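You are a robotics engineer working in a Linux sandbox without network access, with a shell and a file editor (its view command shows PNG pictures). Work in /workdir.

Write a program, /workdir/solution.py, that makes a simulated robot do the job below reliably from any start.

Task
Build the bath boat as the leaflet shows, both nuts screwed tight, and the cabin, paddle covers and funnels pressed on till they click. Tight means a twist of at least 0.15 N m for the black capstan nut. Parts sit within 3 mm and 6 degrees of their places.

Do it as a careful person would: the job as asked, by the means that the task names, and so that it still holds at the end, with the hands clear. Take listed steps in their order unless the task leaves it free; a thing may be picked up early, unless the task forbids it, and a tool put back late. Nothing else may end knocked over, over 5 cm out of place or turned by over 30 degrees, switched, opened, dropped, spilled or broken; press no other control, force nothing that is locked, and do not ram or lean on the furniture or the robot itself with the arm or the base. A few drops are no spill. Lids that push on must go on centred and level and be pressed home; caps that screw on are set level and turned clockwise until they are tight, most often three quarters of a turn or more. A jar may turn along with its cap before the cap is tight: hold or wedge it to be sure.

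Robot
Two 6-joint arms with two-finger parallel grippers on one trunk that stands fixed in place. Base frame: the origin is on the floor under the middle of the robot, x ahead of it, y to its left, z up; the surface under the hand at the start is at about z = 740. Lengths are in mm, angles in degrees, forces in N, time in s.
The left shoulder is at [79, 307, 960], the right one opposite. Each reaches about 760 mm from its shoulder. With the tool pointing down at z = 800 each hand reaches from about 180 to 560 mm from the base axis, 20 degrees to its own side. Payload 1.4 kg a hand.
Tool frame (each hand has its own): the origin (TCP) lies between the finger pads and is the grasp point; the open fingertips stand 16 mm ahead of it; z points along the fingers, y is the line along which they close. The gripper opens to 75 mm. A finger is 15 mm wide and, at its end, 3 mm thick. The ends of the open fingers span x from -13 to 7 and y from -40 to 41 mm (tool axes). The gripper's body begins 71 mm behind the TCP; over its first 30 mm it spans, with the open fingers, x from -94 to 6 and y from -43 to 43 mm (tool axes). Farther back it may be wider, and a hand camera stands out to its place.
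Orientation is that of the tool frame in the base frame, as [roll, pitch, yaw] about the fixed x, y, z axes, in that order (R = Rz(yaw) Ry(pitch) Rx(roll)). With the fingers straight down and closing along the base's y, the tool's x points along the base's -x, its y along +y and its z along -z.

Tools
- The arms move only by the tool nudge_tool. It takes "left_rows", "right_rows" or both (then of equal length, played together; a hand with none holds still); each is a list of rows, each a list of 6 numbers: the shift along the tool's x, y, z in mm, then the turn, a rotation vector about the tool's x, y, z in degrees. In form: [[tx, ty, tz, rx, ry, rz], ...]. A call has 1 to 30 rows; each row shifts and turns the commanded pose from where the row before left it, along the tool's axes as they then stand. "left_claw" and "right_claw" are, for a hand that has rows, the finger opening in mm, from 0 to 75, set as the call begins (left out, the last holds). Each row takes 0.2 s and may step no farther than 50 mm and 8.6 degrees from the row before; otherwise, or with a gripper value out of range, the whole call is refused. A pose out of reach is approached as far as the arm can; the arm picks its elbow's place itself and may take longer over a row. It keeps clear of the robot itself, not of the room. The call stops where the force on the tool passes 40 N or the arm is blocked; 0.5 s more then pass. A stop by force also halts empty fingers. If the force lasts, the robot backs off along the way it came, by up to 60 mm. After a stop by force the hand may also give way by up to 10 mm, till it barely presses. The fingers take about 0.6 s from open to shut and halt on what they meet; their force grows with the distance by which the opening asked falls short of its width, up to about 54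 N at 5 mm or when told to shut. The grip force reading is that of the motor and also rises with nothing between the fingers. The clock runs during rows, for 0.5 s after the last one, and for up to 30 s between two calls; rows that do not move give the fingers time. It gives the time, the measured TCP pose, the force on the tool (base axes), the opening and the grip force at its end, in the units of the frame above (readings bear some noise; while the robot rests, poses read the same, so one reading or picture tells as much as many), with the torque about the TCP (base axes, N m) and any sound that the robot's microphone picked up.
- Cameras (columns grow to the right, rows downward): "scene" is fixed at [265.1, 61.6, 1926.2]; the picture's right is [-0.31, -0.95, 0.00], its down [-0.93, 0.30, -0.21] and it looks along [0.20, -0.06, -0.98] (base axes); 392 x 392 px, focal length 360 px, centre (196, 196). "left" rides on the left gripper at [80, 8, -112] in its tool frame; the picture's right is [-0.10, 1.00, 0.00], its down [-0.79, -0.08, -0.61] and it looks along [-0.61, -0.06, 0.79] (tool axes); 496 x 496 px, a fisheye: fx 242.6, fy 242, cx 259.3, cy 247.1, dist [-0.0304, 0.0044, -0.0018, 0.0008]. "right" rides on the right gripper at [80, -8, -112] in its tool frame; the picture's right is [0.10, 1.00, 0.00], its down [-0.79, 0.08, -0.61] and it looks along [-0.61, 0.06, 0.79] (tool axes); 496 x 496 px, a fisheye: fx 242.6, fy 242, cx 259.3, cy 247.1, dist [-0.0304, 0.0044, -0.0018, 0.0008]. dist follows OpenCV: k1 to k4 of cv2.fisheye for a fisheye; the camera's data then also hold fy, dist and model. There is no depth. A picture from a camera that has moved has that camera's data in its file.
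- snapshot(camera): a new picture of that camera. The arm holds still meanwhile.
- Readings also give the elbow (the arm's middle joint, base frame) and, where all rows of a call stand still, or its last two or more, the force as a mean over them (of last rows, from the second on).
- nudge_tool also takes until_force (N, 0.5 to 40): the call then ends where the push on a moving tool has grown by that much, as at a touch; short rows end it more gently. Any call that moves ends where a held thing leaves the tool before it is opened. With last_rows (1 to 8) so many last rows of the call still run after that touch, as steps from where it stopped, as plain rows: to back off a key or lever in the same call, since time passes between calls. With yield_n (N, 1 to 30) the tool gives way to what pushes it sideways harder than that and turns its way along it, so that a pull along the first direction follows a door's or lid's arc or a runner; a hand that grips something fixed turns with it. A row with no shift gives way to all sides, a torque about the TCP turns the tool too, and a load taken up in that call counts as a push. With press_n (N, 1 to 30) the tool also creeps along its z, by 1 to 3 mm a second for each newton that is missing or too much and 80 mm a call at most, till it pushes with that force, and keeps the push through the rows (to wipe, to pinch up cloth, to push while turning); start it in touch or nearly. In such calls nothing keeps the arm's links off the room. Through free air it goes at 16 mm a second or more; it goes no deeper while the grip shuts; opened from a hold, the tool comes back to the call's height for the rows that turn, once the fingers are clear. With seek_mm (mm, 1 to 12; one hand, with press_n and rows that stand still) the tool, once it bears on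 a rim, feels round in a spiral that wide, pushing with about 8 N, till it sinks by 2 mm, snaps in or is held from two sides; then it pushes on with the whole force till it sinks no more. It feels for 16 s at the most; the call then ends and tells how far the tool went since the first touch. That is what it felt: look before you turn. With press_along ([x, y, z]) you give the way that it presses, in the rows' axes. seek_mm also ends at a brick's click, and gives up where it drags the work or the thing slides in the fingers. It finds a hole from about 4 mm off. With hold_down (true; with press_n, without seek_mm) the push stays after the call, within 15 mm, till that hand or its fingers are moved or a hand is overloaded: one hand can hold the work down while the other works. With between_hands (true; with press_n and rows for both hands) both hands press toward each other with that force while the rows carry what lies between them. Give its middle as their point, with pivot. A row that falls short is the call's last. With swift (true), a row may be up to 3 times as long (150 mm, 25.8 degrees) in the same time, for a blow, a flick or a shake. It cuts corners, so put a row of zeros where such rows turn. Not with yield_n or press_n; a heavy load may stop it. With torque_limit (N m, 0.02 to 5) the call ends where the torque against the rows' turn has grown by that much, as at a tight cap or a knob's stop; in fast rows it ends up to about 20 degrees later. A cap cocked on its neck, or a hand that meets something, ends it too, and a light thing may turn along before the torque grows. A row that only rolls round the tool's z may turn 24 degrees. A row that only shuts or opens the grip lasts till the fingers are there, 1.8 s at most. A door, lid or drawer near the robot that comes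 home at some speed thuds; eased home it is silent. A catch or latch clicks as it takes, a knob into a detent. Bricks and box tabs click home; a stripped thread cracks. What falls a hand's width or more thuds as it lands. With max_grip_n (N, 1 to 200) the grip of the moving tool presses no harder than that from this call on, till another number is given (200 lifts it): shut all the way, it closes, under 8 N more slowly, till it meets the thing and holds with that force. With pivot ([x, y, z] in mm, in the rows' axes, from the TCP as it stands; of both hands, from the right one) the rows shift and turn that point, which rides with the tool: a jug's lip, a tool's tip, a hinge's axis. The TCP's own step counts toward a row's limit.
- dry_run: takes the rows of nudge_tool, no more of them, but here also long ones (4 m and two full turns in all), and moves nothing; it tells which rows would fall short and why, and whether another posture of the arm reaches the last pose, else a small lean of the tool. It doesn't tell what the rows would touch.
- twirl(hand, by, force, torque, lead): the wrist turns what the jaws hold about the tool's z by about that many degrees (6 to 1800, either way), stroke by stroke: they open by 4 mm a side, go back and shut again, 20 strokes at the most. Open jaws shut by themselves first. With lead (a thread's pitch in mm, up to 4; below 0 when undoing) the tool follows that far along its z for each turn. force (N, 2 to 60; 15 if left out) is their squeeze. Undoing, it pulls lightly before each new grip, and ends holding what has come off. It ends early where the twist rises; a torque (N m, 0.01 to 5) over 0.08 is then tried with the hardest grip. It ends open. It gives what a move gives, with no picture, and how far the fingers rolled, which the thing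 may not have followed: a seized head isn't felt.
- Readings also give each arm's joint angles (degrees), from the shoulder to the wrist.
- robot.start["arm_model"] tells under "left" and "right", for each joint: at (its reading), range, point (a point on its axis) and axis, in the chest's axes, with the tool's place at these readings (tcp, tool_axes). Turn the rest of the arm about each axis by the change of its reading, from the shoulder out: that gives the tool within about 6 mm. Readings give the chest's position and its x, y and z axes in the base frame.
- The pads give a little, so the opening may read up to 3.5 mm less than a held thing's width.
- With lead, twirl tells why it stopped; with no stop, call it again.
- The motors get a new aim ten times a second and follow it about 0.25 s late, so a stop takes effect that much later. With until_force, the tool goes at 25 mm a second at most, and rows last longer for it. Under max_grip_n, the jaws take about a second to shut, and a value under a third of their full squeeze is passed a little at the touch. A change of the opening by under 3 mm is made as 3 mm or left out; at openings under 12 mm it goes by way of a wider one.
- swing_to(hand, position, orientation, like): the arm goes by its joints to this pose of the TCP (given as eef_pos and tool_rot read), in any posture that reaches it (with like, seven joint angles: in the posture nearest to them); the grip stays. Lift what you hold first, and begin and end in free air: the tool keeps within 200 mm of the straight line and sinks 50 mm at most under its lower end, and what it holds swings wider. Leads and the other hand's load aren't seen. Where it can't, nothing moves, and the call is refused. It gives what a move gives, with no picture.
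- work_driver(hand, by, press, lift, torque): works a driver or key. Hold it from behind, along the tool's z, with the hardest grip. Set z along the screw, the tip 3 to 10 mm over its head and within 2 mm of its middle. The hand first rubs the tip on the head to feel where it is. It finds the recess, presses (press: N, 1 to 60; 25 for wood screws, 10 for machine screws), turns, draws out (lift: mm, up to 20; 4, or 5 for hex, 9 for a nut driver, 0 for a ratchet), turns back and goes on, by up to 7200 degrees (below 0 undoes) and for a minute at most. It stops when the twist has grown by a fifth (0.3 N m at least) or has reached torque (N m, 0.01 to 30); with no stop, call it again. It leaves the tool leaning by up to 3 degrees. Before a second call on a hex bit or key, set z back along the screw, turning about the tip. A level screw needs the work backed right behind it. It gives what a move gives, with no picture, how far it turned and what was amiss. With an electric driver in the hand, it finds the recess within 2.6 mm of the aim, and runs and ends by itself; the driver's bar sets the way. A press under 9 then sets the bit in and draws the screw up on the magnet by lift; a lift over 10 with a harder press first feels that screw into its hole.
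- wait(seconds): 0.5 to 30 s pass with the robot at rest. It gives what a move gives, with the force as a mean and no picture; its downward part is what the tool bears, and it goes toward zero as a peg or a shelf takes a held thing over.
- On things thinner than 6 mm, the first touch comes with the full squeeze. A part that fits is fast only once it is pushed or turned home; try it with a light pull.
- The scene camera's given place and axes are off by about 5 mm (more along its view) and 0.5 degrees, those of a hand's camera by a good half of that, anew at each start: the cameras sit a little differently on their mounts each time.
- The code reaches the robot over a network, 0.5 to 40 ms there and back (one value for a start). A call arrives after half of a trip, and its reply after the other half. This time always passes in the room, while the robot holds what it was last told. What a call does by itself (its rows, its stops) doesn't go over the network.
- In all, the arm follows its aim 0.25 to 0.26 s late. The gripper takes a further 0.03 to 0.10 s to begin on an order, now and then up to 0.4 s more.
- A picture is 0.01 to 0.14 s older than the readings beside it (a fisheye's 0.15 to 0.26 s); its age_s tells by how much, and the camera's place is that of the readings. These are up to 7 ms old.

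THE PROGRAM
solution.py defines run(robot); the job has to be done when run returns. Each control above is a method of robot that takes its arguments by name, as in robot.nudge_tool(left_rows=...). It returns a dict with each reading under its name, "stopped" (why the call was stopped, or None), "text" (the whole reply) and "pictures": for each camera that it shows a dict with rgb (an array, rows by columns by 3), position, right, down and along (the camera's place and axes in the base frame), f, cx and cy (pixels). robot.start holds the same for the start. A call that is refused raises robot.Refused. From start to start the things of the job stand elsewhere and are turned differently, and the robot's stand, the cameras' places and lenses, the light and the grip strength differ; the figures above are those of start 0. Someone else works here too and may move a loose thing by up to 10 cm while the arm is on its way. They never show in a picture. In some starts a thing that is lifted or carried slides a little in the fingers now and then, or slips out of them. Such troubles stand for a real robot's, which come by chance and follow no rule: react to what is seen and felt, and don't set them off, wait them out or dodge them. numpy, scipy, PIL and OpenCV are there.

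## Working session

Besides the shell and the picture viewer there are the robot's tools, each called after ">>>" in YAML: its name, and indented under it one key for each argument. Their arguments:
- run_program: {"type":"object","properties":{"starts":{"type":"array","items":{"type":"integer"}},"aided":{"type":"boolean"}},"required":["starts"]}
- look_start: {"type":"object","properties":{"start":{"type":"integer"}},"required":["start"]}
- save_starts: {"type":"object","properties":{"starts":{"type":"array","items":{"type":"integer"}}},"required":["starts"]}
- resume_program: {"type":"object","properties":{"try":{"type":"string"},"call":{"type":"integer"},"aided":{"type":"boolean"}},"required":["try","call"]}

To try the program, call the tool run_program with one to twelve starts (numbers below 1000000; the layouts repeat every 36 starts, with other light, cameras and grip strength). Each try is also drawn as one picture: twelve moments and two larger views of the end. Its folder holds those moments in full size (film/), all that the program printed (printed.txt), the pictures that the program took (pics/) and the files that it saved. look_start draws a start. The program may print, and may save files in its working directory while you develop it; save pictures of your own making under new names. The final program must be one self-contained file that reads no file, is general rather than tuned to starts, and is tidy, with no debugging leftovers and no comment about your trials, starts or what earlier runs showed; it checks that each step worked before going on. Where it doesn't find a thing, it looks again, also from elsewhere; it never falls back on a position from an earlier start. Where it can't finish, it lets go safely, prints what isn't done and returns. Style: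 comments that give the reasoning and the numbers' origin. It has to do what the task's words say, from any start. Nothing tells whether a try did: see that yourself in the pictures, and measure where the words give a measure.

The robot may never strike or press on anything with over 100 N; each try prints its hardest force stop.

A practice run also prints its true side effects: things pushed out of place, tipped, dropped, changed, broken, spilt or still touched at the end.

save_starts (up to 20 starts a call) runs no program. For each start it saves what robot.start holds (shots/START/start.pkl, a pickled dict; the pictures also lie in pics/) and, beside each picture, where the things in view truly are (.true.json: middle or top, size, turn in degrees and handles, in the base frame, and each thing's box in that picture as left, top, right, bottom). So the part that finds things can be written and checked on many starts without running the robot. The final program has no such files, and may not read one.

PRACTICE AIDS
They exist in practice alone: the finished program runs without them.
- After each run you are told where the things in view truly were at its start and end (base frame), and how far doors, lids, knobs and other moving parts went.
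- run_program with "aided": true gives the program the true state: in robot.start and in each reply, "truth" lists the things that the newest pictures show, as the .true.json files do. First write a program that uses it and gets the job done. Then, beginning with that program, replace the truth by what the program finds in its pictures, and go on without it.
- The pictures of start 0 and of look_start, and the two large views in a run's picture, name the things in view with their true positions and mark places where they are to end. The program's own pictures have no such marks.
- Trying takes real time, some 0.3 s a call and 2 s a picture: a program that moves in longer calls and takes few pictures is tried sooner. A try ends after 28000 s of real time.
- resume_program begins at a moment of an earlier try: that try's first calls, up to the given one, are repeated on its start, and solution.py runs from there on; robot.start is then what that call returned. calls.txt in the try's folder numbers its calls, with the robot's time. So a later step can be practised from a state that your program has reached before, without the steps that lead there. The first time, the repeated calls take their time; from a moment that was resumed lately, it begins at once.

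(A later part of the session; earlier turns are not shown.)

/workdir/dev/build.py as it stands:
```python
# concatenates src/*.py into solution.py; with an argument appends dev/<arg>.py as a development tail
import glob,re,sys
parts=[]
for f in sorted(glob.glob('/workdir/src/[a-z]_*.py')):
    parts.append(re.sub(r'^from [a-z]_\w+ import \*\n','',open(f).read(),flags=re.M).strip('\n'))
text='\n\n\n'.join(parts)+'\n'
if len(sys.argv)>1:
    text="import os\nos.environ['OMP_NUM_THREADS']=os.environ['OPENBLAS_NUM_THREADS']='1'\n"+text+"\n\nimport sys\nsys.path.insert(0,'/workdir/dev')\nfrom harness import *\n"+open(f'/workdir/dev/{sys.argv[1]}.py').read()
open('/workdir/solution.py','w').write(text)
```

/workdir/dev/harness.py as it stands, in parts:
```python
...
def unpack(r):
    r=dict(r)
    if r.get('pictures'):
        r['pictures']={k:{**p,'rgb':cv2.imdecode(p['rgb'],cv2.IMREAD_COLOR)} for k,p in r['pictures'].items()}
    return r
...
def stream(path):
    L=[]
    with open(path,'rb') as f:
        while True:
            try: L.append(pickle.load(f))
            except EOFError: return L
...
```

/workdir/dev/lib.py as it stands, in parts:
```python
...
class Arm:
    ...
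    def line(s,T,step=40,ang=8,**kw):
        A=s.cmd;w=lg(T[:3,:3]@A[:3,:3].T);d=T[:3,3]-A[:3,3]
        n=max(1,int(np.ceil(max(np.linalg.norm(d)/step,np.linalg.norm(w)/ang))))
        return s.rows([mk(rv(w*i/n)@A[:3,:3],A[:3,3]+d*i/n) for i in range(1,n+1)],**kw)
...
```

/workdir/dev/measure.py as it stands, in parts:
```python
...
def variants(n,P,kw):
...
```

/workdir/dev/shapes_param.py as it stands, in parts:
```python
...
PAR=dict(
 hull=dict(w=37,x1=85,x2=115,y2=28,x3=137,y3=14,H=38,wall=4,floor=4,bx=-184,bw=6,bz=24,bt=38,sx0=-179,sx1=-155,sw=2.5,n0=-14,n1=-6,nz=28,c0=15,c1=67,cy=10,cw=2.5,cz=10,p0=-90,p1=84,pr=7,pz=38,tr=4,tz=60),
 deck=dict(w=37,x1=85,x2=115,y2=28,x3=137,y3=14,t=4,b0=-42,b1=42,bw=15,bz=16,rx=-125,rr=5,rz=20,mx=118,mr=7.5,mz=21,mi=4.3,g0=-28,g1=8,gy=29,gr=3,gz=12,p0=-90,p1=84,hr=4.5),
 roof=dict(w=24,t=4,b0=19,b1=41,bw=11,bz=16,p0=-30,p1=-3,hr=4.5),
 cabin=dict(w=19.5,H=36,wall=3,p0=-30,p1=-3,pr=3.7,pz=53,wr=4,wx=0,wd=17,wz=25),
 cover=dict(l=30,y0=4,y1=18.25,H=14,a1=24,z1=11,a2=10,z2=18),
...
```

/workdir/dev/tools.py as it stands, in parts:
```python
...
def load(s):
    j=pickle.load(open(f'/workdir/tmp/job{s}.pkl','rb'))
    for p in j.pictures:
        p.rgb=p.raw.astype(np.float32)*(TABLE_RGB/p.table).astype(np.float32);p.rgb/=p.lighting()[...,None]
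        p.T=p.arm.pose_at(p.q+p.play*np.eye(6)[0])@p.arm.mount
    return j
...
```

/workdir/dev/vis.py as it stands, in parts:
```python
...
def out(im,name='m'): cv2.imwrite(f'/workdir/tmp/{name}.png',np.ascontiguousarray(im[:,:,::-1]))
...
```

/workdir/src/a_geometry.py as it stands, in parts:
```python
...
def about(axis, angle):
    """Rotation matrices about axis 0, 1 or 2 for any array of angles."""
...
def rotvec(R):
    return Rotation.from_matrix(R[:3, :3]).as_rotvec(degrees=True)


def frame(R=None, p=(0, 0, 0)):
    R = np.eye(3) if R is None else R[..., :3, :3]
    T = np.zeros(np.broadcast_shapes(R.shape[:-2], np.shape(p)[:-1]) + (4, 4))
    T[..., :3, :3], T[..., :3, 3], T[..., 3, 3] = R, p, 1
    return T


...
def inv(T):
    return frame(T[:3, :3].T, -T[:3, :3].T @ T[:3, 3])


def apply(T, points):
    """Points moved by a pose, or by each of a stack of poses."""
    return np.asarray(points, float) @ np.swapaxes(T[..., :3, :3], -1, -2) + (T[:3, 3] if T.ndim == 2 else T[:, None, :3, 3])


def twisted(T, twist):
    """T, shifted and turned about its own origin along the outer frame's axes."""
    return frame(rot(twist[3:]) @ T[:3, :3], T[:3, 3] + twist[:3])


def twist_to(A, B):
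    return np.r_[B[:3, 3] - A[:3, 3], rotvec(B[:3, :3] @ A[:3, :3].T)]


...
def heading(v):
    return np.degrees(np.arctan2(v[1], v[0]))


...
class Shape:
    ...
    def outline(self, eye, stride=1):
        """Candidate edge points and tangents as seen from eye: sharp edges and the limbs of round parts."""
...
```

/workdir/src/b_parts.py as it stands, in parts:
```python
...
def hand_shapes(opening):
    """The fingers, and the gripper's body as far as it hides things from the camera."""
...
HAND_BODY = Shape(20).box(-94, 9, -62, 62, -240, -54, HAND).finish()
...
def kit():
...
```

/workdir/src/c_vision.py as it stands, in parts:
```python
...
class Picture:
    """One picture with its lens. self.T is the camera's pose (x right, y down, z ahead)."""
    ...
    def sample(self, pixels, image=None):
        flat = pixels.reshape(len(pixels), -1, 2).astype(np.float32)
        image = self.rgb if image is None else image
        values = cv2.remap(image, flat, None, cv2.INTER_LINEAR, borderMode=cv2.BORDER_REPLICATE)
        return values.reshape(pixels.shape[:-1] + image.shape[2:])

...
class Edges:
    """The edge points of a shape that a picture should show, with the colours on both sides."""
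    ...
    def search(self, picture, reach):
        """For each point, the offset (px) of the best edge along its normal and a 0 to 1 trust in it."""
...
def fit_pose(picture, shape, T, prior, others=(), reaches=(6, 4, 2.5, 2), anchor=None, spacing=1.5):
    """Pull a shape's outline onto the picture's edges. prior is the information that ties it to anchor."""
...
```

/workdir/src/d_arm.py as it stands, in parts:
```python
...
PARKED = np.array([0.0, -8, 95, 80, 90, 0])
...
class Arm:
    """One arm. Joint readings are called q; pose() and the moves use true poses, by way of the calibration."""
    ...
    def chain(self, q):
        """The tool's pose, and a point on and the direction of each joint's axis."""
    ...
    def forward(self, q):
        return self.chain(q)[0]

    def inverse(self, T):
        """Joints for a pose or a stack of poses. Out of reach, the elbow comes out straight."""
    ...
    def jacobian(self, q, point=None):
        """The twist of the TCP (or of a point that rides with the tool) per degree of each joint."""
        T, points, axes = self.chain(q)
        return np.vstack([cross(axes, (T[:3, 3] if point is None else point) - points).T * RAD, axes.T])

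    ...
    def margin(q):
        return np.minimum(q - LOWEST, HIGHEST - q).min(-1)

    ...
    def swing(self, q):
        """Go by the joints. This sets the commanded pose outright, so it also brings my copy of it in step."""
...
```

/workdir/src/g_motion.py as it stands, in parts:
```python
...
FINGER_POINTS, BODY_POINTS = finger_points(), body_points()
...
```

View /workdir/tmp/m.png

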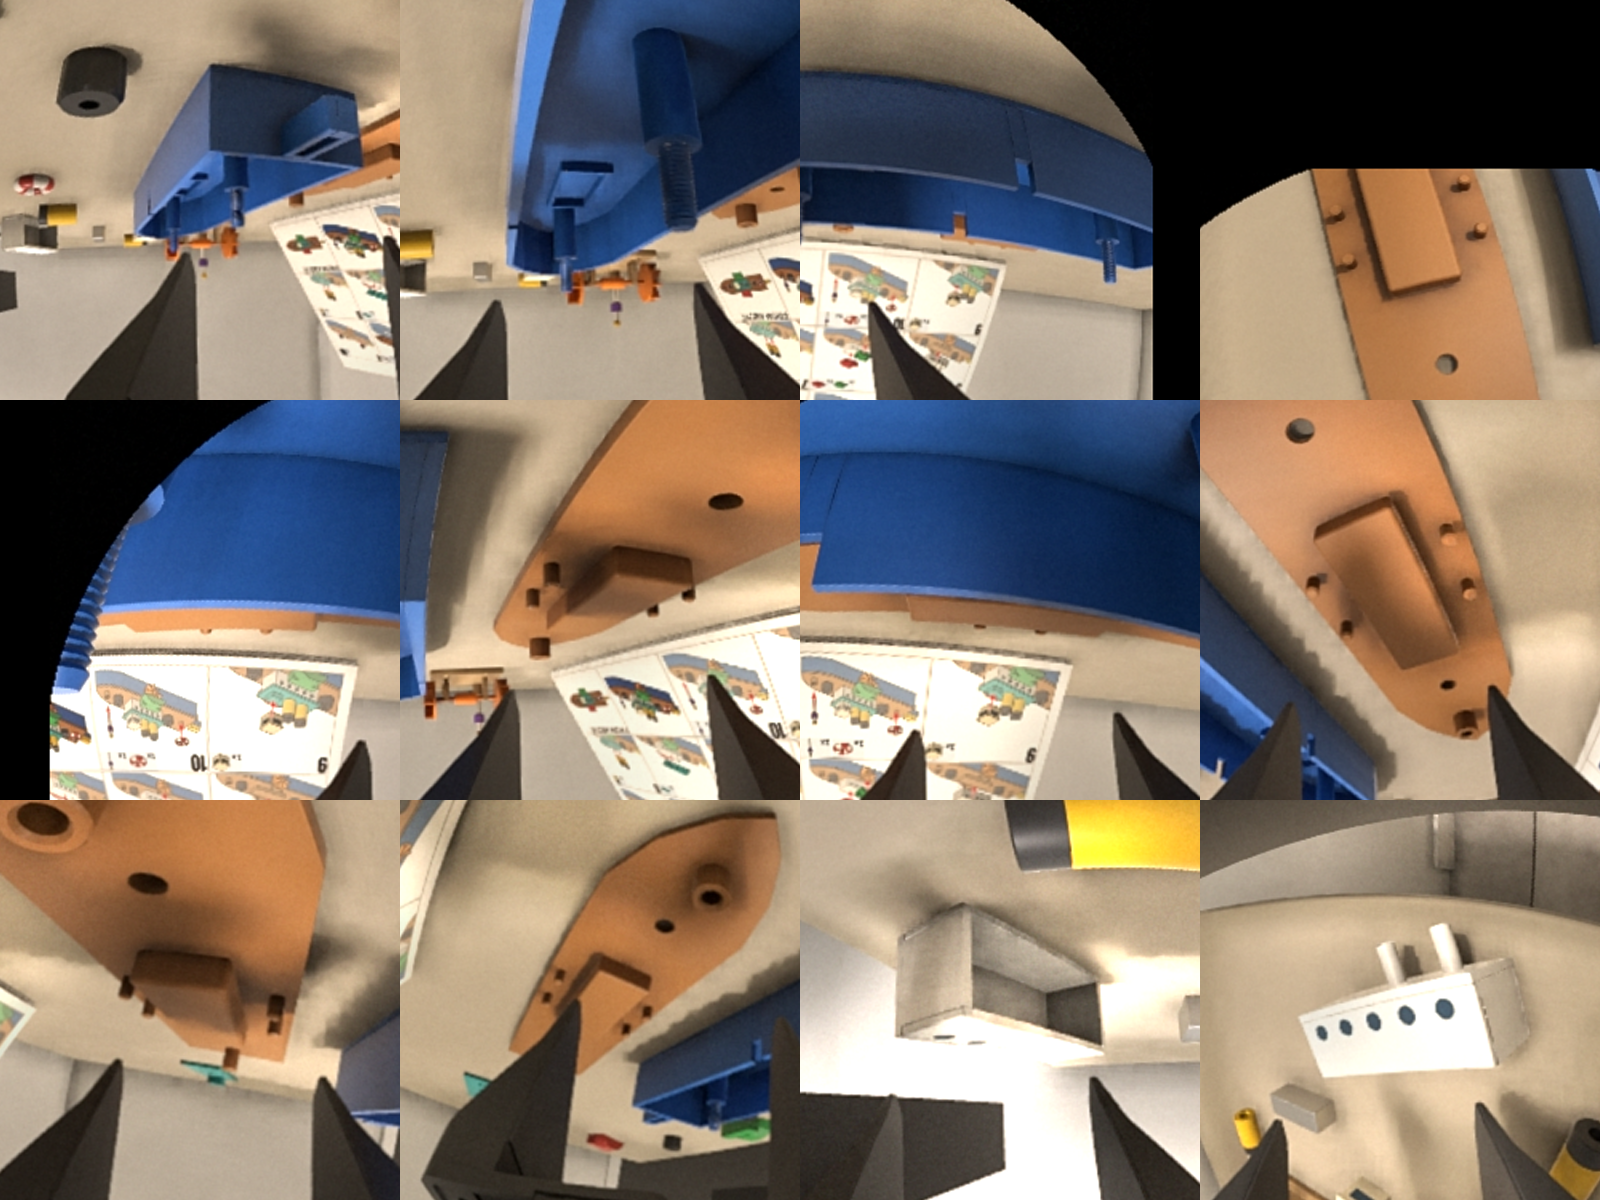

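```bash
cd /workdir/dev && export OMP_NUM_THREADS=1 && python3 -c "
from harness import *
for i,(n,kw,r) in enumerate(stream('../runs/020_start9/calls.pkl')):
    if 'as far as' in r.get('text',''): print(i,[l for l in r['text'].split('\n') if 'as far' in l],len([v for k,v in kw.items() if 'rows' in k][0]))
"; python3 lk.py 020_start9 49 51 53 57 61 63 65 67 71 78 82 153 155 128 130 132 135 122 124 170 172 176 178 157 raw=2 half=62 N=260 cols=6; sed -n 23,71p shapes_param.py
```

```text
83 ["left hand out of reach, approached as far as the arm can: row 21 (row 21: the arm would meet the robot's body; short by 12.0 mm and 0.0 degrees)"] 23
85 ["left hand out of reach, approached as far as the arm can: row 4 (row 4: the arm would meet the robot's body; short by 6.0 mm and 6.0 degrees)"] 24
164 ['right hand out of reach, approached as far as the arm can: row 1 (row 1: joint 4 at its end (1 is at the shoulder); short by 26.0 mm and 2.0 degrees)'] 30
        for y in(-p['gy'],p['gy']): s.cylinder(x,y,p['gr'],t,p['gz'],BROWN)
    for x in (p['p0'],p['p1']): s.cylinder(x,0,p['hr'],0,t,None)
    return s
def roof(p):
    s=Shape();s.box(-53,53,-p['w'],p['w'],0,p['t'],TEAL).box(p['b0'],p['b1'],-p['bw'],p['bw'],p['t'],p['bz'],TEAL)
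    for x in (p['p0'],p['p1']): s.cylinder(x,0,p['hr'],0,p['t'],None)
    return s
def cabin(p):
    s=Shape();w=p['w'];s.box(-47,47,-w,w,0,p['H'],WHITE).box(-47+p['wall'],47-p['wall'],-w+p['wall'],w-p['wall'],0,p['H']-3,None)
    for x in (p['p0'],p['p1']): s.cylinder(x,0,p['pr'],p['H'],p['pz'],WHITE)
    for i in range(-2,3):
        for a in (90,-90): s.cylinder(0,0,p['wr'],w,w+0.3,PANE,shift(p['wx']+i*p['wd'],0,p['wz'])@turn(x=a))
    return s
def cover(p,col=GREEN):
    s=Shape();s.box(-p['l'],p['l'],p['y0'],p['y1'],0,p['H'],col)
    s.prism([(-31,0),(-p['a1'],p['z1']),(-p['a2'],p['z2']),(p['a2'],p['z2']),(p['a1'],p['z1']),(31,0)],18.25,-p['y0'],col,turn(x=90))
    return s
def nut(p): return Shape().cylinder(0,0,p['r'],0,19,BLACK).cylinder(0,0,p['h'],0,19,None)
def ring(p): return Shape().torus(17.5-p['t'],p['t'],p['t'],STRIPED)
def funnel(p): return Shape().cylinder(0,0,p['r'],0,p['b'],YELLOW).cylinder(0,0,p['r'],p['b'],42,BLACK).cylinder(0,0,p['h'],0,42,None)
def bar(p): return Shape().box(-25,25,-p['w'],p['w'],0,p['H'],STEEL)
def rudder(p): return Shape().box(-p['bl'],p['bl'],-p['bw'],p['bw'],0,p['z'],YELLOW).box(-p['l'],p['l'],-p['w'],p['w'],p['z'],47,YELLOW)
def wheelhouse(p):
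    s=Shape();w=p['w'];s.box(-w,w,-w,w,0,p['z'],CREAM).box(-15.5,15.5,-15.5,15.5,p['z'],p['H'],CREAM)
    for a in range(4): s.box(w,w+0.3,-p['pw'],p['pw'],p['p0'],p['p1'],PANE,turn(z=90*a))
    return s
def mast(p):
    return Shape().cylinder(0,0,p['r'],p['zb'],p['z2'],WHITE).cylinder(0,0,8,p['z0'],p['z1'],PURPLE).cylinder(0,0,p['kr'],p['z2'],p['z3'],YELLOW,outlined=False)
def wheels(p):
    s=Shape();T=turn(x=90);s.cylinder(0,0,p['ar'],-41,41,ORANGE,T).cylinder(0,0,p['hr'],-p['hl'],p['hl'],ORANGE,T)
    for a in(90,-90): s.cylinder(0,0,24,p['d0'],p['d1'],ORANGE,turn(x=a))
    return s
PAR=dict(
 hull=dict(w=37,x1=85,x2=115,y2=28,x3=137,y3=14,H=38,wall=4,floor=4,bx=-184,bw=6,bz=24,bt=38,sx0=-179,sx1=-155,sw=2.5,n0=-14,n1=-6,nz=28,c0=15,c1=67,cy=10,cw=2.5,cz=10,p0=-90,p1=84,pr=7,pz=38,tr=4,tz=60),
 deck=dict(w=37,x1=85,x2=115,y2=28,x3=137,y3=14,t=4,b0=-42,b1=42,bw=15,bz=16,rx=-125,rr=5,rz=20,mx=118,mr=7.5,mz=21,mi=4.3,g0=-28,g1=8,gy=29,gr=3,gz=12,p0=-90,p1=84,hr=4.5),
 roof=dict(w=24,t=4,b0=19,b1=41,bw=11,bz=16,p0=-30,p1=-3,hr=4.5),
 cabin=dict(w=19.5,H=36,wall=3,p0=-30,p1=-3,pr=3.7,pz=53,wr=4,wx=0,wd=17,wz=25),
 cover=dict(l=30,y0=4,y1=18.25,H=14,a1=24,z1=11,a2=10,z2=18),
 nut=dict(r=12.3,h=4),ring=dict(t=5),funnel=dict(r=10.5,b=33,h=4.2),bar=dict(w=9,H=20),
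 rudder=dict(bl=11,bw=2,z=35,l=14,w=7),wheelhouse=dict(w=14,z=25,H=28,pw=9,p0=13,p1=21),
 mast=dict(r=3.7,zb=14,z0=43,z1=55,z2=70,z3=77,kr=5),wheels=dict(ar=3.5,hr=7,hl=13,d0=39,d1=42))
def fingers(p,g=75):
    s=Shape()
    L=[(16,p['a0'],p['f0'],p['t0']),(p['z1'],p['a1'],p['f1'],p['t1']),(p['z2'],p['a2'],p['f2'],p['t2']),(p['z3'],p['a3'],p['f3'],p['t3'])]
    for sg in(1,-1):
        R=[[(a,sg*g/2,z),(f,sg*g/2,z),(f,sg*(g/2+t),z),(a,sg*(g/2+t),z)] for z,a,f,t in L]
        for i in range(3): s.loft(R[i],R[i+1],HAND)
    return s
PAR['fingers']=dict(a0=-5,f0=6,t0=2,z1=-10,a1=-23,f1=6,t1=7,z2=-42,a2=-48,f2=6,t2=21,z3=-57,a3=-65,f3=6,t3=23)
```

View /workdir/tmp/m.png

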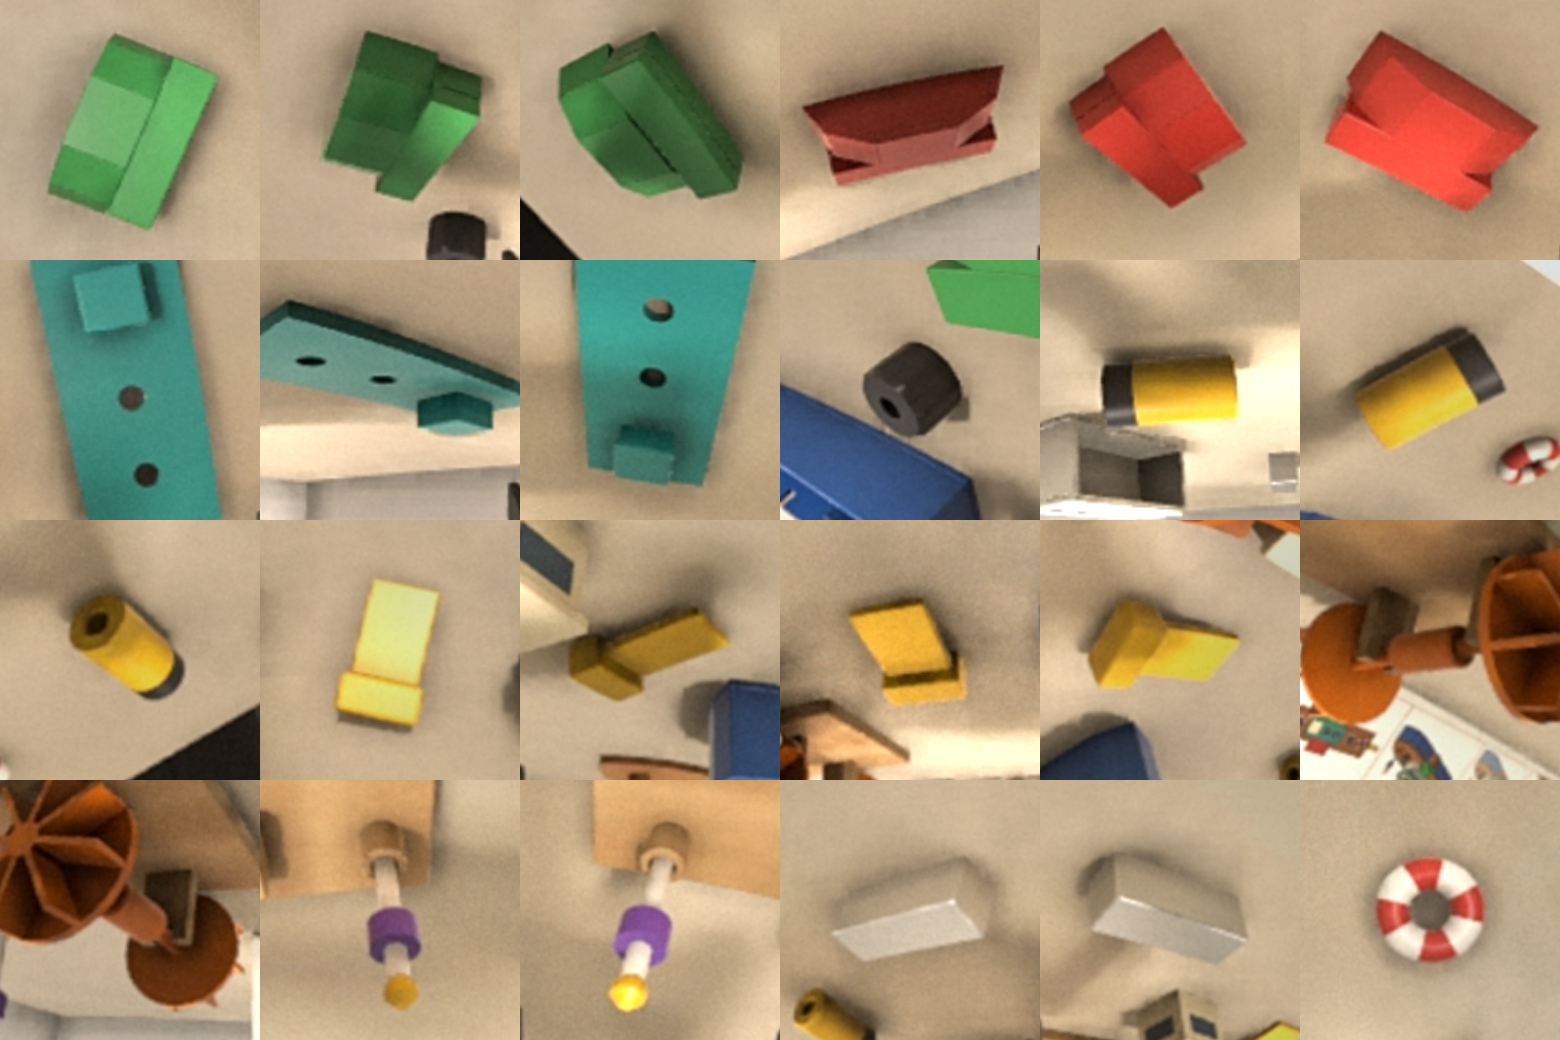

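```bash
cd /workdir/dev && export OMP_NUM_THREADS=1 && cat > m4.py <<'E'
# dimensions from recorded looks: python3 m4.py part run...
from tools import *
import shapes_param as sp
from measure import variants
from scipy.spatial import cKDTree
K={t.name:t for t in kit()}
def data(name,runs,least=0.3,every=1):
    D=[]
    for run in runs:
        L=[l for l in stream(f'/workdir/runs/{run}/looks.pkl') if name in l[5].split() and l[7]>least][::every];ns={l[0] for l in L};C={}
        with open(f'/workdir/runs/{run}/calls.pkl','rb') as f:
            for i in range(max(ns,default=0)+1):
                c=pickle.load(f)
                if i in ns: C[i]=c
        for n,T,side,mount,op,nm,F,sc,ok,poses in L:
            p=Picture(unpack(C[n][2])['pictures'][side]);p.T=T
            oth=[(hand_shapes(round(op)),inv(mount)),(HAND_BODY,inv(mount))]+[(K[k].shape,poses[k]) for k in poses if k!=nm]
            D.append(dict(pic=p,T=F,T0=F,oth=oth,n=n,kw=dict(col=RED) if 'red' in nm else {}))
    return D
def measure(n,P,D,sched=(4,3,3,2,2,2),fixed=(),prior=np.diag([.3]*3+[2]*3),bias=None):
    P={k:float(v) for k,v in P.items()};keys=list(P);b0=bias or 0
    for reach in sched:
        cache={};H=np.diag([1e6 if k in fixed else 0.5 for k in keys]+[1e6 if bias is not None else 1]);g=np.zeros(len(keys)+1);back=[]
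        for x in D:
            kk=str(x['kw'])
            if kk not in cache: cache[kk]=variants(n,P,x['kw'])
            base,V=cache[kk];pic=x['pic'];oth=x['oth']
            f=fit_pose(pic,base,x['T'],prior,oth,reaches=(reach,min(reach,2.5)),anchor=x['T0']);x['T']=T=f.T;x['score']=f.score
            e=Edges(pic,base,T,oth,1.0)
            if len(e.point)<10: continue
            off,tr=e.search(pic,reach);eye=-T[:3,:3].T@T[:3,3];p0=base.outline(eye)[0];idx=cKDTree(p0).query(e.point)[1]
            a,b=(pic.sample((e.pixel+(off[:,None]+s)*e.normal)[:,None]).mean(-1)[:,0] for s in(-2,2));con=-(b-a)/(a+b+1)
            off=off-b0*con
            Jp=np.array([((((s.outline(eye)[0][idx]-p0[idx])/eps)@T[:3,:3].T)*e.jacobian[:,:3]).sum(1) for s,eps in V]+[con]).T
            w=e.weight*tr/(1+(off/(0.4*reach))**2)**1.5/(8*.16);J=e.jacobian
            A=np.linalg.inv((J.T*w)@J+prior);B=(J.T*w)@Jp;b=J.T@(w*off)+prior@twist_to(T,x['T0'])
            H=H+(Jp.T*w)@Jp-B.T@A@B;g=g+Jp.T@(w*off)-B.T@A@b;back.append((x,A,B,b))
        d=np.linalg.solve(H,g);b0+=d[-1]
        for k,v in zip(keys,d): P[k]+=v
        for x,A,B,b in back: x['T']=twisted(x['T'],A@(b-B@d))
    sd=np.sqrt(np.diag(np.linalg.inv(H)))
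    print(n,' '.join(f'{k}={P[k]:.2f}'+(f'({s:.1f})' if s>0.15 else '') for k,s in zip(keys,sd)),f'bias {b0:.2f}({sd[-1]:.2f}) score',np.mean([x['score'] for x in D]).round(2),'scale',np.mean([np.linalg.norm(x['T'][:3,3])/np.linalg.norm(x['T0'][:3,3]) for x in D]).round(3),len(D))
    return P
sp.PAR['hull'].update(H=38.4,bt=38.4,floor=3.2,bw=6.7,bz=26,sx0=-178,sx1=-154,nz=26.2,c0=5.5,c1=57.2,cz=8.6,p0=-86,p1=74,tr=3.6)
sp.PAR['deck'].update(t=4.5,b0=-47,b1=37,bz=17,rx=-127,mx=112,mz=18.5,g0=-25.2,g1=4.8,gy=29.3,gz=13,p0=-86,p1=74)
sp.PAR['roof'].update(b0=21.6,b1=41.6,bw=10.2,p0=-31);sp.PAR['cabin'].update(H=35,p0=-31,wz=23.1);sp.PAR['cover'].update(l=28,y0=3.2,H=16.4,a1=25.6,a2=12.1)
sp.PAR['mast'].update(zb=0,z0=45.7,z1=57,z2=72,z3=79);sp.PAR['wheels'].update(ar=3,hr=6.4,hl=14.2)
if __name__=='__main__':
    for n in sys.argv[1].split(','):
        measure(n,sp.PAR[n],data(n,sys.argv[2:]),fixed=dict(wheels=['d0'],mast=['zb','z3','kr','z1']).get(n,[]))
E
time python3 m4.py hull,deck,roof,cabin,cover,nut,funnel,bar,rudder,mast,wheels,ring 020_start9
```

```text
hull w=36.97 x1=85.23 x2=115.42(0.2) y2=27.68 x3=137.32(0.2) y3=13.56 H=39.45 wall=3.86 floor=3.48 bx=-183.84 bw=6.53 bz=25.73 bt=39.49 sx0=-177.88(0.3) sx1=-153.58(0.2) sw=2.78 n0=-13.82 n1=-6.19 nz=27.35 c0=5.27 c1=56.90 cy=9.88 cw=2.46 cz=9.50 p0=-86.02 p1=74.15 pr=6.90 pz=38.61 tr=3.81 tz=59.86 bias 0.50(0.05) score 0.84 scale 1.004 15
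deck w=37.10 x1=84.56(0.3) x2=115.04(0.4) y2=27.95 x3=137.43(0.4) y3=13.77(0.2) t=5.55 b0=-48.49 b1=36.21(0.2) bw=14.98 bz=17.37 rx=-127.12 rr=5.38 rz=20.34 mx=112.09(0.2) mr=7.44 mz=19.34 mi=4.06 g0=-25.00(0.2) g1=5.07(0.2) gy=29.50 gr=2.93 gz=13.98 p0=-86.20(0.2) p1=73.80(0.2) hr=4.61 bias 0.31(0.08) score 0.76 scale 1.005 15
roof w=24.05 t=5.10 b0=21.92(0.2) b1=41.94 bw=10.12 bz=15.73 p0=-31.07(0.2) p1=-3.09(0.2) hr=4.59 bias 0.54(0.16) score 0.88 scale 1.004 5
cabin w=19.33 H=33.72 wall=3.29 p0=-30.08(0.2) p1=-1.96 pr=3.79 pz=52.47(0.2) wr=3.71 wx=0.13 wd=17.00 wz=22.84 bias 0.30(0.15) score 0.65 scale 0.995 5
cover l=27.97 y0=3.59 y1=18.28 H=16.52 a1=25.67 z1=11.06 a2=11.81 z2=18.13 bias 0.17(0.16) score 0.91 scale 1.002 10
nut r=13.02 h=3.68(0.2) bias -0.32(0.22) score 0.66 scale 1.004 5
funnel r=10.43 b=32.27(0.2) h=5.65(0.4) bias 0.07(0.24) score 0.71 scale 0.997 4
bar w=8.72 H=18.92(0.2) bias -0.85(0.48) score 0.53 scale 1.005 5
rudder bl=11.53 bw=1.15 z=35.12 l=13.36 w=6.22 bias -0.58(0.31) score 0.7 scale 1.004 4
mast r=3.35 zb=-0.00 z0=45.62(0.2) z1=57.00 z2=72.00(1.4) z3=79.00 kr=5.00 bias 1.09(0.30) score 0.68 scale 1.001 4
wheels ar=2.94 hr=6.72 hl=13.70 d0=39.00 d1=42.18 bias 0.33(0.15) score 0.52 scale 1.0 5
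ring t=5.14 bias 0.51(0.28) score 0.6 scale 0.995 4
real	0m23.339s
user	0m22.579s
sys	0m0.756s
```

```bash
cd /workdir && cat > dev/tail_body.py <<'E'
def run(robot):
    rec=robot;rng=np.random.default_rng(0);arms=[Arm(rec,s) for s in('left','right')];out=[]
    for a in arms: a.swing(PARKED+[12*a.sign,0,0,0,0,0])
    for arm in arms:
        n=0
        while n<220:
            p=rng.uniform((130,-250,750),(400,500,900))*[1,arm.sign,1]
            T=frame(about(2,heading(p-arm.shoulder))@about(1,rng.uniform(125,235))@about(0,rng.uniform(-45,45))@about(2,rng.uniform(-110,110)),p)
            q=arm.inverse(T);x=min(apply(T,BODY_POINTS)[:,0].min(),arm.chain(q)[1][3:,0].min()-35)
            if arm.margin(q)<0 or -T[2,2]<0.57 or not 100<x<215: continue
            D=inv(arm.forward(arm.command))@T;n+=1
            r=rec.dry_run(**{arm.side+'_rows':[np.r_[D[:3,3],rotvec(D)].tolist()]});out.append((arm.side,q,r['text']))
    pickle.dump(out,open('out.pkl','wb'))
E
python3 dev/build.py tail_body
```

```text
(no output)
```

>>> run_program:
  starts: [9]

```text
start 9: the program ran to its end; ended at 12 s after 442 calls; force stops 0; side effects: none; picture: runs/021_start9/film.png
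truly, at the start (base frame, mm): blue boat hull middle [424.0, -6.0, 770.0], turned -95.0 degrees; steel ballast bar middle [331.0, -336.0, 750.0], turned -90.0 degrees; orange paddle wheels middle [487.0, -306.0, 774.0], turned -93.0 degrees; yellow rudder middle [414.0, -216.0, 745.0], turned 83.0 degrees; brown boat deck middle [540.0, 34.0, 751.0], turned -92.0 degrees; teal cabin roof middle [598.0, 373.0, 748.0], turned 95.0 degrees; cream wheelhouse middle [401.0, -283.0, 754.0], turned -102.0 degrees; white mast middle [508.0, -391.0, 787.0], turned -93.0 degrees; life ring middle [292.0, -42.0, 745.0], turned 168.0 degrees; black capstan nut middle [351.0, 125.0, 749.0], turned -66.0 degrees; black capstan nut middle [316.0, 332.0, 749.0], turned 11.0 degrees; red paddle cover middle [376.0, 458.0, 749.0], turned 145.0 degrees; green paddle cover middle [296.0, 187.0, 749.0], turned -87.0 degrees; white boat cabin middle [236.0, -236.0, 760.0], turned -71.0 degrees; yellow boat funnel middle [296.0, -148.0, 751.0], turned -62.0 degrees; yellow boat funnel middle [393.0, -432.0, 751.0], turned 2.0 degrees
truly, at the end (base frame, mm): blue boat hull middle [424.0, -6.0, 770.0], turned -95.0 degrees; steel ballast bar middle [331.0, -336.0, 750.0], turned -90.0 degrees; orange paddle wheels middle [487.0, -306.0, 774.0], turned -93.0 degrees; yellow rudder middle [414.0, -216.0, 745.0], turned 83.0 degrees; brown boat deck middle [540.0, 34.0, 751.0], turned -92.0 degrees; teal cabin roof middle [598.0, 373.0, 748.0], turned 95.0 degrees; cream wheelhouse middle [401.0, -283.0, 754.0], turned -102.0 degrees; white mast middle [508.0, -391.0, 787.0], turned -93.0 degrees; life ring middle [292.0, -42.0, 745.0], turned 168.0 degrees; black capstan nut middle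 [351.0, 125.0, 749.0], turned -66.0 degrees; black capstan nut middle [316.0, 332.0, 749.0], turned 11.0 degrees; red paddle cover middle [376.0, 458.0, 749.0], turned 145.0 degrees; green paddle cover middle [296.0, 187.0, 749.0], turned -87.0 degrees; white boat cabin middle [236.0, -236.0, 760.0], turned -71.0 degrees; yellow boat funnel middle [296.0, -148.0, 751.0], turned -62.0 degrees; yellow boat funnel middle [393.0, -432.0, 751.0], turned 2.0 degrees
```

```bash
cd /workdir/dev && export OMP_NUM_THREADS=1 && cat > t_body.py <<'E'
from tools import *
import re,collections
o=pickle.load(open('../runs/021_start9/out.pkl','rb'));st=pickle.load(open('../shots/9/start.pkl','rb'))
A={s:Arm(SimpleNamespace(start=st),s) for s in('left','right')}
print(collections.Counter(re.sub(r'[\d.]+','',t)[:90] for s,q,t in o).most_common(8))
np.set_printoptions(precision=0)
for s,q,t in o:
    if 'short by' in t:
        T,P,_=A[s].chain(q);B=apply(T,BODY_POINTS);m=[1,A[s].sign,1]
        print(re.findall(r'row 1: (.*?);',t)[0][-14:],re.findall(r'short by ([\d.]+)',t)[0],q,'hand',B[B[:,0].argmin()]*m,'wp',P[3]*m,'wy',P[4]*m)
E
python3 t_body.py | head -50 | cut -c1-500
```

```text
[('every row is in reach', 325), ("right hand would fall short: row  (row : the arm would meet the robot's body; short by  mm", 60), ("left hand would fall short: row  (row : the arm would meet the robot's body; short by  mm ", 51), ('left hand would fall short: row  (row : joint  at its end ( is at the shoulder); short by ', 2), ('right hand would fall short: row  (row : joint  at its end ( is at the shoulder); short by', 2)]
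e robot's body 49.0 [-75.  73.  44.  74.  73.  29.] hand [ 128. -228.  920.] wp [ 196. -199.  978.] wy [ 192. -185.  906.]
e robot's body 116.0 [-63.  44.  99.   8. 126. -90.] hand [ 101. -109.  959.] wp [242. -54. 990.] wy [258. -86. 925.]
e robot's body 15.0 [-35.  16. 127.  70.  89. -68.] hand [109. 105. 998.] wp [ 295.  134. 1052.] wy [261. 158. 990.]
e robot's body 6.0 [-53.  53.  87.  74.  60. -65.] hand [149.  37. 875.] wp [322. -47. 972.] wy [298. -14. 910.]
e robot's body 53.0 [-20.  30. 147.  25.  71.  22.] hand [115. 327. 905.] wp [269. 222. 947.] wy [243. 232. 878.]
e robot's body 9.0 [-70.  49.  69.  85. 106.  60.] hand [113. -99. 938.] wp [ 222. -135. 1068.] wy [ 212. -108. 1000.]
e robot's body 83.0 [-60.  46. 102.  69.  89.  10.] hand [152.  73. 869.] wp [256. -38. 970.] wy [234.  -0. 911.]
e robot's body 94.0 [-58.  31. 129. -30. 102. -13.] hand [151.  22. 798.] wp [216.  49. 975.] wy [246.   1. 927.]
 the shoulder) 461.0 [-68.  52.  53.  58. 123. 108.] hand [ 161. -159.  966.] wp [ 242. -146. 1113.] wy [ 250. -165. 1042.]
e robot's body 22.0 [ 19.  38. 118.  74.  81. -19.] hand [192. 339. 980.] wp [377. 411. 969.] wy [323. 392. 921.]
e robot's body 59.0 [-58.  18. 144.  24.  67.  22.] hand [117. 140. 956.] wp [185. 100. 996.] wy [181. 106. 922.]
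e robot's body 27.0 [-65.  39. 117.  24.  69.  91.] hand [127.  10. 909.] wp [201.  -8. 964.] wy [201.  -7. 890.]
e robot's body 9.0 [ 29.   7. 144.  38.  77. -85.] hand [163. 442. 891.] wp [ 257.  409. 1036.] wy [246. 403. 963.]
e robot's body 51.0 [-54.  32. 109.  36. 132.  50.] hand [184. -60. 934.] wp [ 275.   10. 1034.] wy [277.   6. 960.]
e robot's body 63.0 [-52.  27. 114.  46. 118.  15.] hand [155. 138. 924.] wp [ 269.   32. 1043.] wy [264.  40. 970.]
e robot's body 12.0 [-63.  11. 122.  21. 124.  63.] hand [114. -37. 982.] wp [ 194.   42. 1095.] wy [ 208.   14. 1028.]
e robot's body 149.0 [-67.  58.  78.  72. 100.   5.] hand [136. -29. 853.] wp [ 237. -121.  968.] wy [224. -89. 903.]
e robot's body 64.0 [ -1.  42. 129.  56. 110.  25.] hand [153. 305. 919.] wp [353. 296. 923.] wy [298. 297. 873.]
e robot's body 54.0 [  1.  24. 138.  48. 103.  37.] hand [131. 359. 941.] wp [319. 304. 986.] wy [282. 303. 923.]
e robot's body 65.0 [-50.  27. 117.  53. 103. -12.] hand [114. 128. 972.] wp [ 274.   43. 1033.] wy [260.  59. 962.]
 the shoulder) 263.0 [-67.  23. 123.   3. 100. 104.] hand [141.  32. 980.] wp [ 181.   13. 1035.] wy [197. -22. 972.]
e robot's body 72.0 [ 52.  31. 128.  56.  91. -50.] hand [131. 500. 842.] wp [244. 539. 980.] wy [218. 506. 919.]
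e robot's body 29.0 [ -8.  29. 126.  65. 107.  61.] hand [198. 362. 922.] wp [363. 258. 994.] wy [316. 265. 937.]
e robot's body 80.0 [ -69.   56.   76.   78.   51. -101.] hand [101. -66. 808.] wp [ 225. -130.  985.] wy [211. -94. 922.]
e robot's body 38.0 [-72.  59.  78.  72.  68.  30.] hand [ 127. -146.  894.] wp [ 202. -135.  959.] wy [ 191. -100.  894.]
e robot's body 77.0 [ -9.  27. 139.  51.  90.  29.] hand [132. 330. 937.] wp [315. 262. 971.] wy [270. 268. 912.]
e robot's body 122.0 [-73.  66.  57.  43.  50. -38.] hand [ 128. -140.  783.] wp [ 203. -178.  984.] wy [ 208. -194.  912.]
e robot's body 63.0 [-40.  23. 125.  45. 127.  53.] hand [185. 136. 889.] wp [ 294.  107. 1027.] wy [281. 118. 955.]
e robot's body 80.0 [-66.  51.  83.  44. 112.  72.] hand [ 145. -119.  857.] wp [ 240. -104.  997.] wy [ 241. -106.  923.]
e robot's body 98.0 [ 25.  35. 138.  43.  93. -40.] hand [158. 342. 844.] wp [297. 410. 941.] wy [258. 392. 881.]
e robot's body 70.0 [-23.  40. 133.  59.  73.  22.] hand [160. 264. 871.] wp [319. 193. 929.] wy [266. 215. 882.]
e robot's body 88.0 [-59.  23. 138.  -6. 100.   8.] hand [134. 150. 819.] wp [193.  77. 990.] wy [209.  51. 922.]
e robot's body 9.0 [ 57.  19. 145.  16. 104. -59.] hand [116. 524. 940.] wp [185. 494. 992.] wy [186. 495. 918.]
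e robot's body 56.0 [-76.  56.  50.  55.  92.  -1.] hand [119. -80. 940.] wp [ 176. -176. 1100.] wy [ 181. -199. 1029.]
e robot's body 33.0 [-45.  22. 129.  67. 104.  89.] hand [122. 134. 925.] wp [ 265.   93. 1019.] wy [233. 125. 961.]
e robot's body 61.0 [-58.  20. 139. -32.  85. -22.] hand [138.  28. 819.] wp [194.  85. 999.] wy [226.  35. 954.]
e robot's body 16.0 [-23.  27. 126.  71. 112. -28.] hand [ 151.  194. 1005.] wp [ 340.  179. 1003.] wy [293. 199. 949.]
e robot's body 34.0 [-49.  25. 111.  59. 131. 107.] hand [161.  51. 959.] wp [ 287.   41. 1061.] wy [274.  57. 990.]
e robot's body 70.0 [-68.  31. 113.  20.  85.  99.] hand [136.  -3. 971.] wp [ 193.  -23. 1024.] wy [201. -42. 953.]
e robot's body 37.0 [-42.  39. 109.  75. 110. -70.] hand [154.  36. 967.] wp [332.  53. 989.] wy [295.  87. 935.]
e robot's body 15.0 [-66.  43.  87.  63.  96.  56.] hand [146. -78. 889.] wp [ 234.  -88. 1045.] wy [228. -74. 973.]
e robot's body 28.0 [  39.   13.  132.   67.   65. -110.] hand [125. 441. 959.] wp [ 269.  469. 1050.] wy [238. 444. 988.]
e robot's body 18.0 [-45.  31. 142. -26. 106. -82.] hand [125.  18. 860.] wp [234. 127. 951.] wy [263.  98. 889.]
e robot's body 16.0 [-36.  15. 140.  72.  88.  61.] hand [115. 184. 913.] wp [ 261.  156. 1021.] wy [217. 187. 969.]
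e robot's body 62.0 [-54.  52.  93.  67. 117.  65.] hand [176. -28. 857.] wp [309. -37. 955.] wy [285.  -6. 892.]
e robot's body 15.0 [-52.  56.  93.  84.  91.  64.] hand [173.  46. 841.] wp [316. -27. 927.] wy [279.  20. 882.]
e robot's body 50.0 [-63.  -0. 136.  39.  90.  23.] hand [ 117.  138. 1051.] wp [ 165.   92. 1092.] wy [ 168.   86. 1018.]
e robot's body 79.0 [ 26.  12. 146.  33.  59. -39.] hand [131. 290. 893.] wp [ 260.  399. 1013.] wy [247. 392. 940.]
e robot's body 30.0 [ -7.  28. 127.  74. 109.  40.] hand [164. 327. 983.] wp [358. 266. 994.] wy [302. 272. 946.]
```

```bash
cd /workdir/dev && export OMP_NUM_THREADS=1 && cat > t_body.py <<'E'
from tools import *
import re,collections
from scipy.optimize import differential_evolution as de
o=pickle.load(open('../runs/021_start9/out.pkl','rb'));st=pickle.load(open('../shots/9/start.pkl','rb'))
A={s:Arm(SimpleNamespace(start=st),s) for s in('left','right')}
o=[x for x in o if 'joint' not in x[2]]
bad=np.array(['short by' in t for s,q,t in o]);sg=np.array([A[s].sign for s,q,t in o])
C=[A[s].chain(q) for s,q,t in o];T=np.array([c[0] for c in C]);W=np.array([c[1][3:5] for c in C]);B=apply(T,BODY_POINTS)
def d(P,p):
    r=np.hypot(P[...,0]-60,np.abs(P[...,1])-300)
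    return np.minimum(np.minimum(np.hypot(np.maximum(P[...,0]-p[0],0),np.maximum(abs(P[...,2]-p[3])-p[4],0))-20,np.hypot(P[...,0],P[...,1])-p[1]),r-p[2]).min(1)
def gap(p): return np.minimum(np.minimum(d(B,p),d(W,p)-p[5]),d(apply(T,[(p[6],0,p[7])]),p)-p[8])
def loss(p):
    g=gap(p);return np.logaddexp(0,np.clip(np.where(bad,g,-g),-50,25)/3).sum()
r=de(loss,[(60,180),(60,220),(40,160),(850,1000),(0,150),(0,70),(-120,180),(-260,-60),(0,60)],seed=0,maxiter=70,popsize=12)
g=gap(r.x);print(r.x,r.fun,np.sort(g[bad])[-12:],np.sort(g[~bad])[:12])
E
time python3 t_body.py
```

```text
[145.56 119.53  62.37 850.     0.    24.59 -12.9  -60.    60.  ] 128.0177783094524 [ 4.53  4.61  4.95  5.    5.7   8.99  9.38  9.8  10.61 10.74 12.99 18.62] [-19.29 -18.12 -15.05 -14.14 -14.08 -13.11 -12.37 -10.83 -10.25 -10.2   -8.03  -6.64]
real	0m15.070s
user	0m14.996s
sys	0m0.044s
```

```bash
cd /workdir/dev && export OMP_NUM_THREADS=1 && sed -i '/^def d(P/,$d' t_body.py && cat >> t_body.py <<'E'
x=B[...,0].min(1);w=W[...,0].min(1)
sh=np.array([A[s].shoulder for s,q,t in o])
for zc in (0,-40,-80):
  r=np.linalg.norm(B-sh[:,None]-[0,0,zc],axis=2).min(1)
  for lim in (145,160,175,190):
    print(zc,lim,[(R,int((k:=(x>lim)&(w>lim+40)&(r>R)).sum()),int(bad[k].sum())) for R in (0,130,150,170,200)])
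k=(x>165)&bad
np.set_printoptions(precision=0)
for i in np.flatnonzero(k): print(o[i][1],T[i,:3,3]*[1,sg[i],1],B[i][B[i,:,0].argmin()]*[1,sg[i],1],re.findall(r'short by ([\d.]+)',o[i][2])[0])
E
python3 t_body.py
```

```text
0 145 [(0, 308, 46), (130, 284, 37), (150, 255, 33), (170, 228, 27), (200, 173, 18)]
0 160 [(0, 246, 23), (130, 238, 22), (150, 211, 19), (170, 188, 14), (200, 143, 8)]
0 175 [(0, 183, 11), (130, 180, 11), (150, 162, 9), (170, 145, 7), (200, 108, 2)]
0 190 [(0, 119, 4), (130, 119, 4), (150, 112, 3), (170, 102, 2), (200, 74, 0)]
-40 145 [(0, 308, 46), (130, 284, 36), (150, 255, 31), (170, 217, 23), (200, 165, 18)]
-40 160 [(0, 246, 23), (130, 235, 21), (150, 211, 18), (170, 177, 10), (200, 134, 8)]
-40 175 [(0, 183, 11), (130, 180, 11), (150, 162, 9), (170, 136, 4), (200, 99, 2)]
-40 190 [(0, 119, 4), (130, 119, 4), (150, 112, 3), (170, 95, 1), (200, 71, 0)]
-80 145 [(0, 308, 46), (130, 288, 37), (150, 269, 30), (170, 223, 23), (200, 176, 19)]
-80 160 [(0, 246, 23), (130, 237, 21), (150, 222, 17), (170, 181, 10), (200, 142, 8)]
-80 175 [(0, 183, 11), (130, 181, 11), (150, 170, 9), (170, 141, 4), (200, 106, 2)]
-80 190 [(0, 119, 4), (130, 119, 4), (150, 113, 3), (170, 97, 1), (200, 76, 0)]
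[ 19.  38. 118.  74.  81. -19.] [175. 351. 845.] [192. 339. 980.] 22.0
[-54.  32. 109.  36. 132.  50.] [197. -29. 812.] [184. -60. 934.] 51.0
[ -8.  29. 126.  65. 107.  61.] [190. 272. 821.] [198. 362. 922.] 29.0
[-40.  23. 125.  45. 127.  53.] [188. 101. 811.] [185. 136. 889.] 63.0
[-54.  52.  93.  67. 117.  65.] [191.  54. 762.] [176. -28. 857.] 62.0
[-52.  56.  93.  84.  91.  64.] [219. 156. 797.] [173.  46. 841.] 15.0
[ 13.  25. 138.  48.  59. -71.] [172. 377. 785.] [173. 346. 864.] 77.0
[ -1.  42. 122.  66.  97. -67.] [189. 363. 800.] [213. 344. 879.] 36.0
[ 39.  45. 108.  67.  61. -41.] [178. 132. 799.] [200. 126. 881.] 68.0
[ 51.  31. 123.  51. 107. -70.] [263. 191. 798.] [173. 112. 837.] 9.0
[62. 60. 59. 82. 69.  1.] [184. -55. 828.] [168.  -8. 955.] 74.0
[ 49.  42. 115.  66.  98. -32.] [201. 210. 806.] [181.  85. 811.] 22.0
[-34.  16. 127.  63. 112.  69.] [183. 412. 842.] [177. 491. 940.] 16.0
[ 36.  19. 132.  45.  48. -70.] [172. 119. 812.] [174. 169. 881.] 67.0
[ 45.  50. 107.  69.  61. -78.] [170. 130. 767.] [173.  48. 863.] 107.0
[ 23.  19. 135.  48.  54. -88.] [199. 175. 799.] [187. 140. 920.] 31.0
[  3.  33. 127.  66.  89.  48.] [172. 258. 826.] [182. 210. 953.] 38.0
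```

```bash
cd /workdir/dev && export OMP_NUM_THREADS=1 && sed -i '/^x=B/,$d' t_body.py && cat >> t_body.py <<'E'
from scipy.optimize import minimize
def sd(P,p): return np.hypot(np.maximum(P[...,0]-p[0],1),np.maximum(abs(P[...,1])-p[1],0))
def gap(p):
    S=p[4:].reshape(-1,3);X=apply(T,np.c_[S[:,0],0*S[:,0],S[:,1]])
    return np.minimum((sd(X,p)-S[:,2]).min(1),(sd(W,p)-p[2:4]).min(1))
def loss(p):
    g=gap(p);return np.logaddexp(0,np.clip(np.where(bad,g,-g),-50,40)/3).sum()
r=minimize(loss,[100,350,60,60,0,0,100,-44,-100,80,80,-112,50],method='Powell')
g=gap(r.x);print(r.x,r.fun,np.sort(g[bad])[-12:],np.sort(g[~bad])[:12])
im=np.full((900,700,3),255,np.uint8)
for t,s,b in zip(T,sg,bad):
    cv2.circle(im,(int(t[0,3]*2-200),int(t[1,3]*s+300)),4,(255,0,0) if b else (0,150,0),-1 if t[2,3]>820 else 1)
for x in (150,200,250): cv2.line(im,(2*x-200,0),(2*x-200,900),(0,0,0))
out(im)
E
python3 t_body.py
```

```text
[ 116.08  377.02   69.28   55.81  -27.41  -44.39  103.4   -44.   -100.     81.64   45.48 -148.87   67.9 ] 226.06962534725844 [ 7.04  7.61  8.09  8.31 10.74 13.34 13.98 15.71 17.89 27.02 28.47 32.61] [-60.95 -48.69 -47.99 -31.56 -24.73 -24.47 -23.23 -19.88 -17.58 -16.28 -14.78 -14.77]
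```

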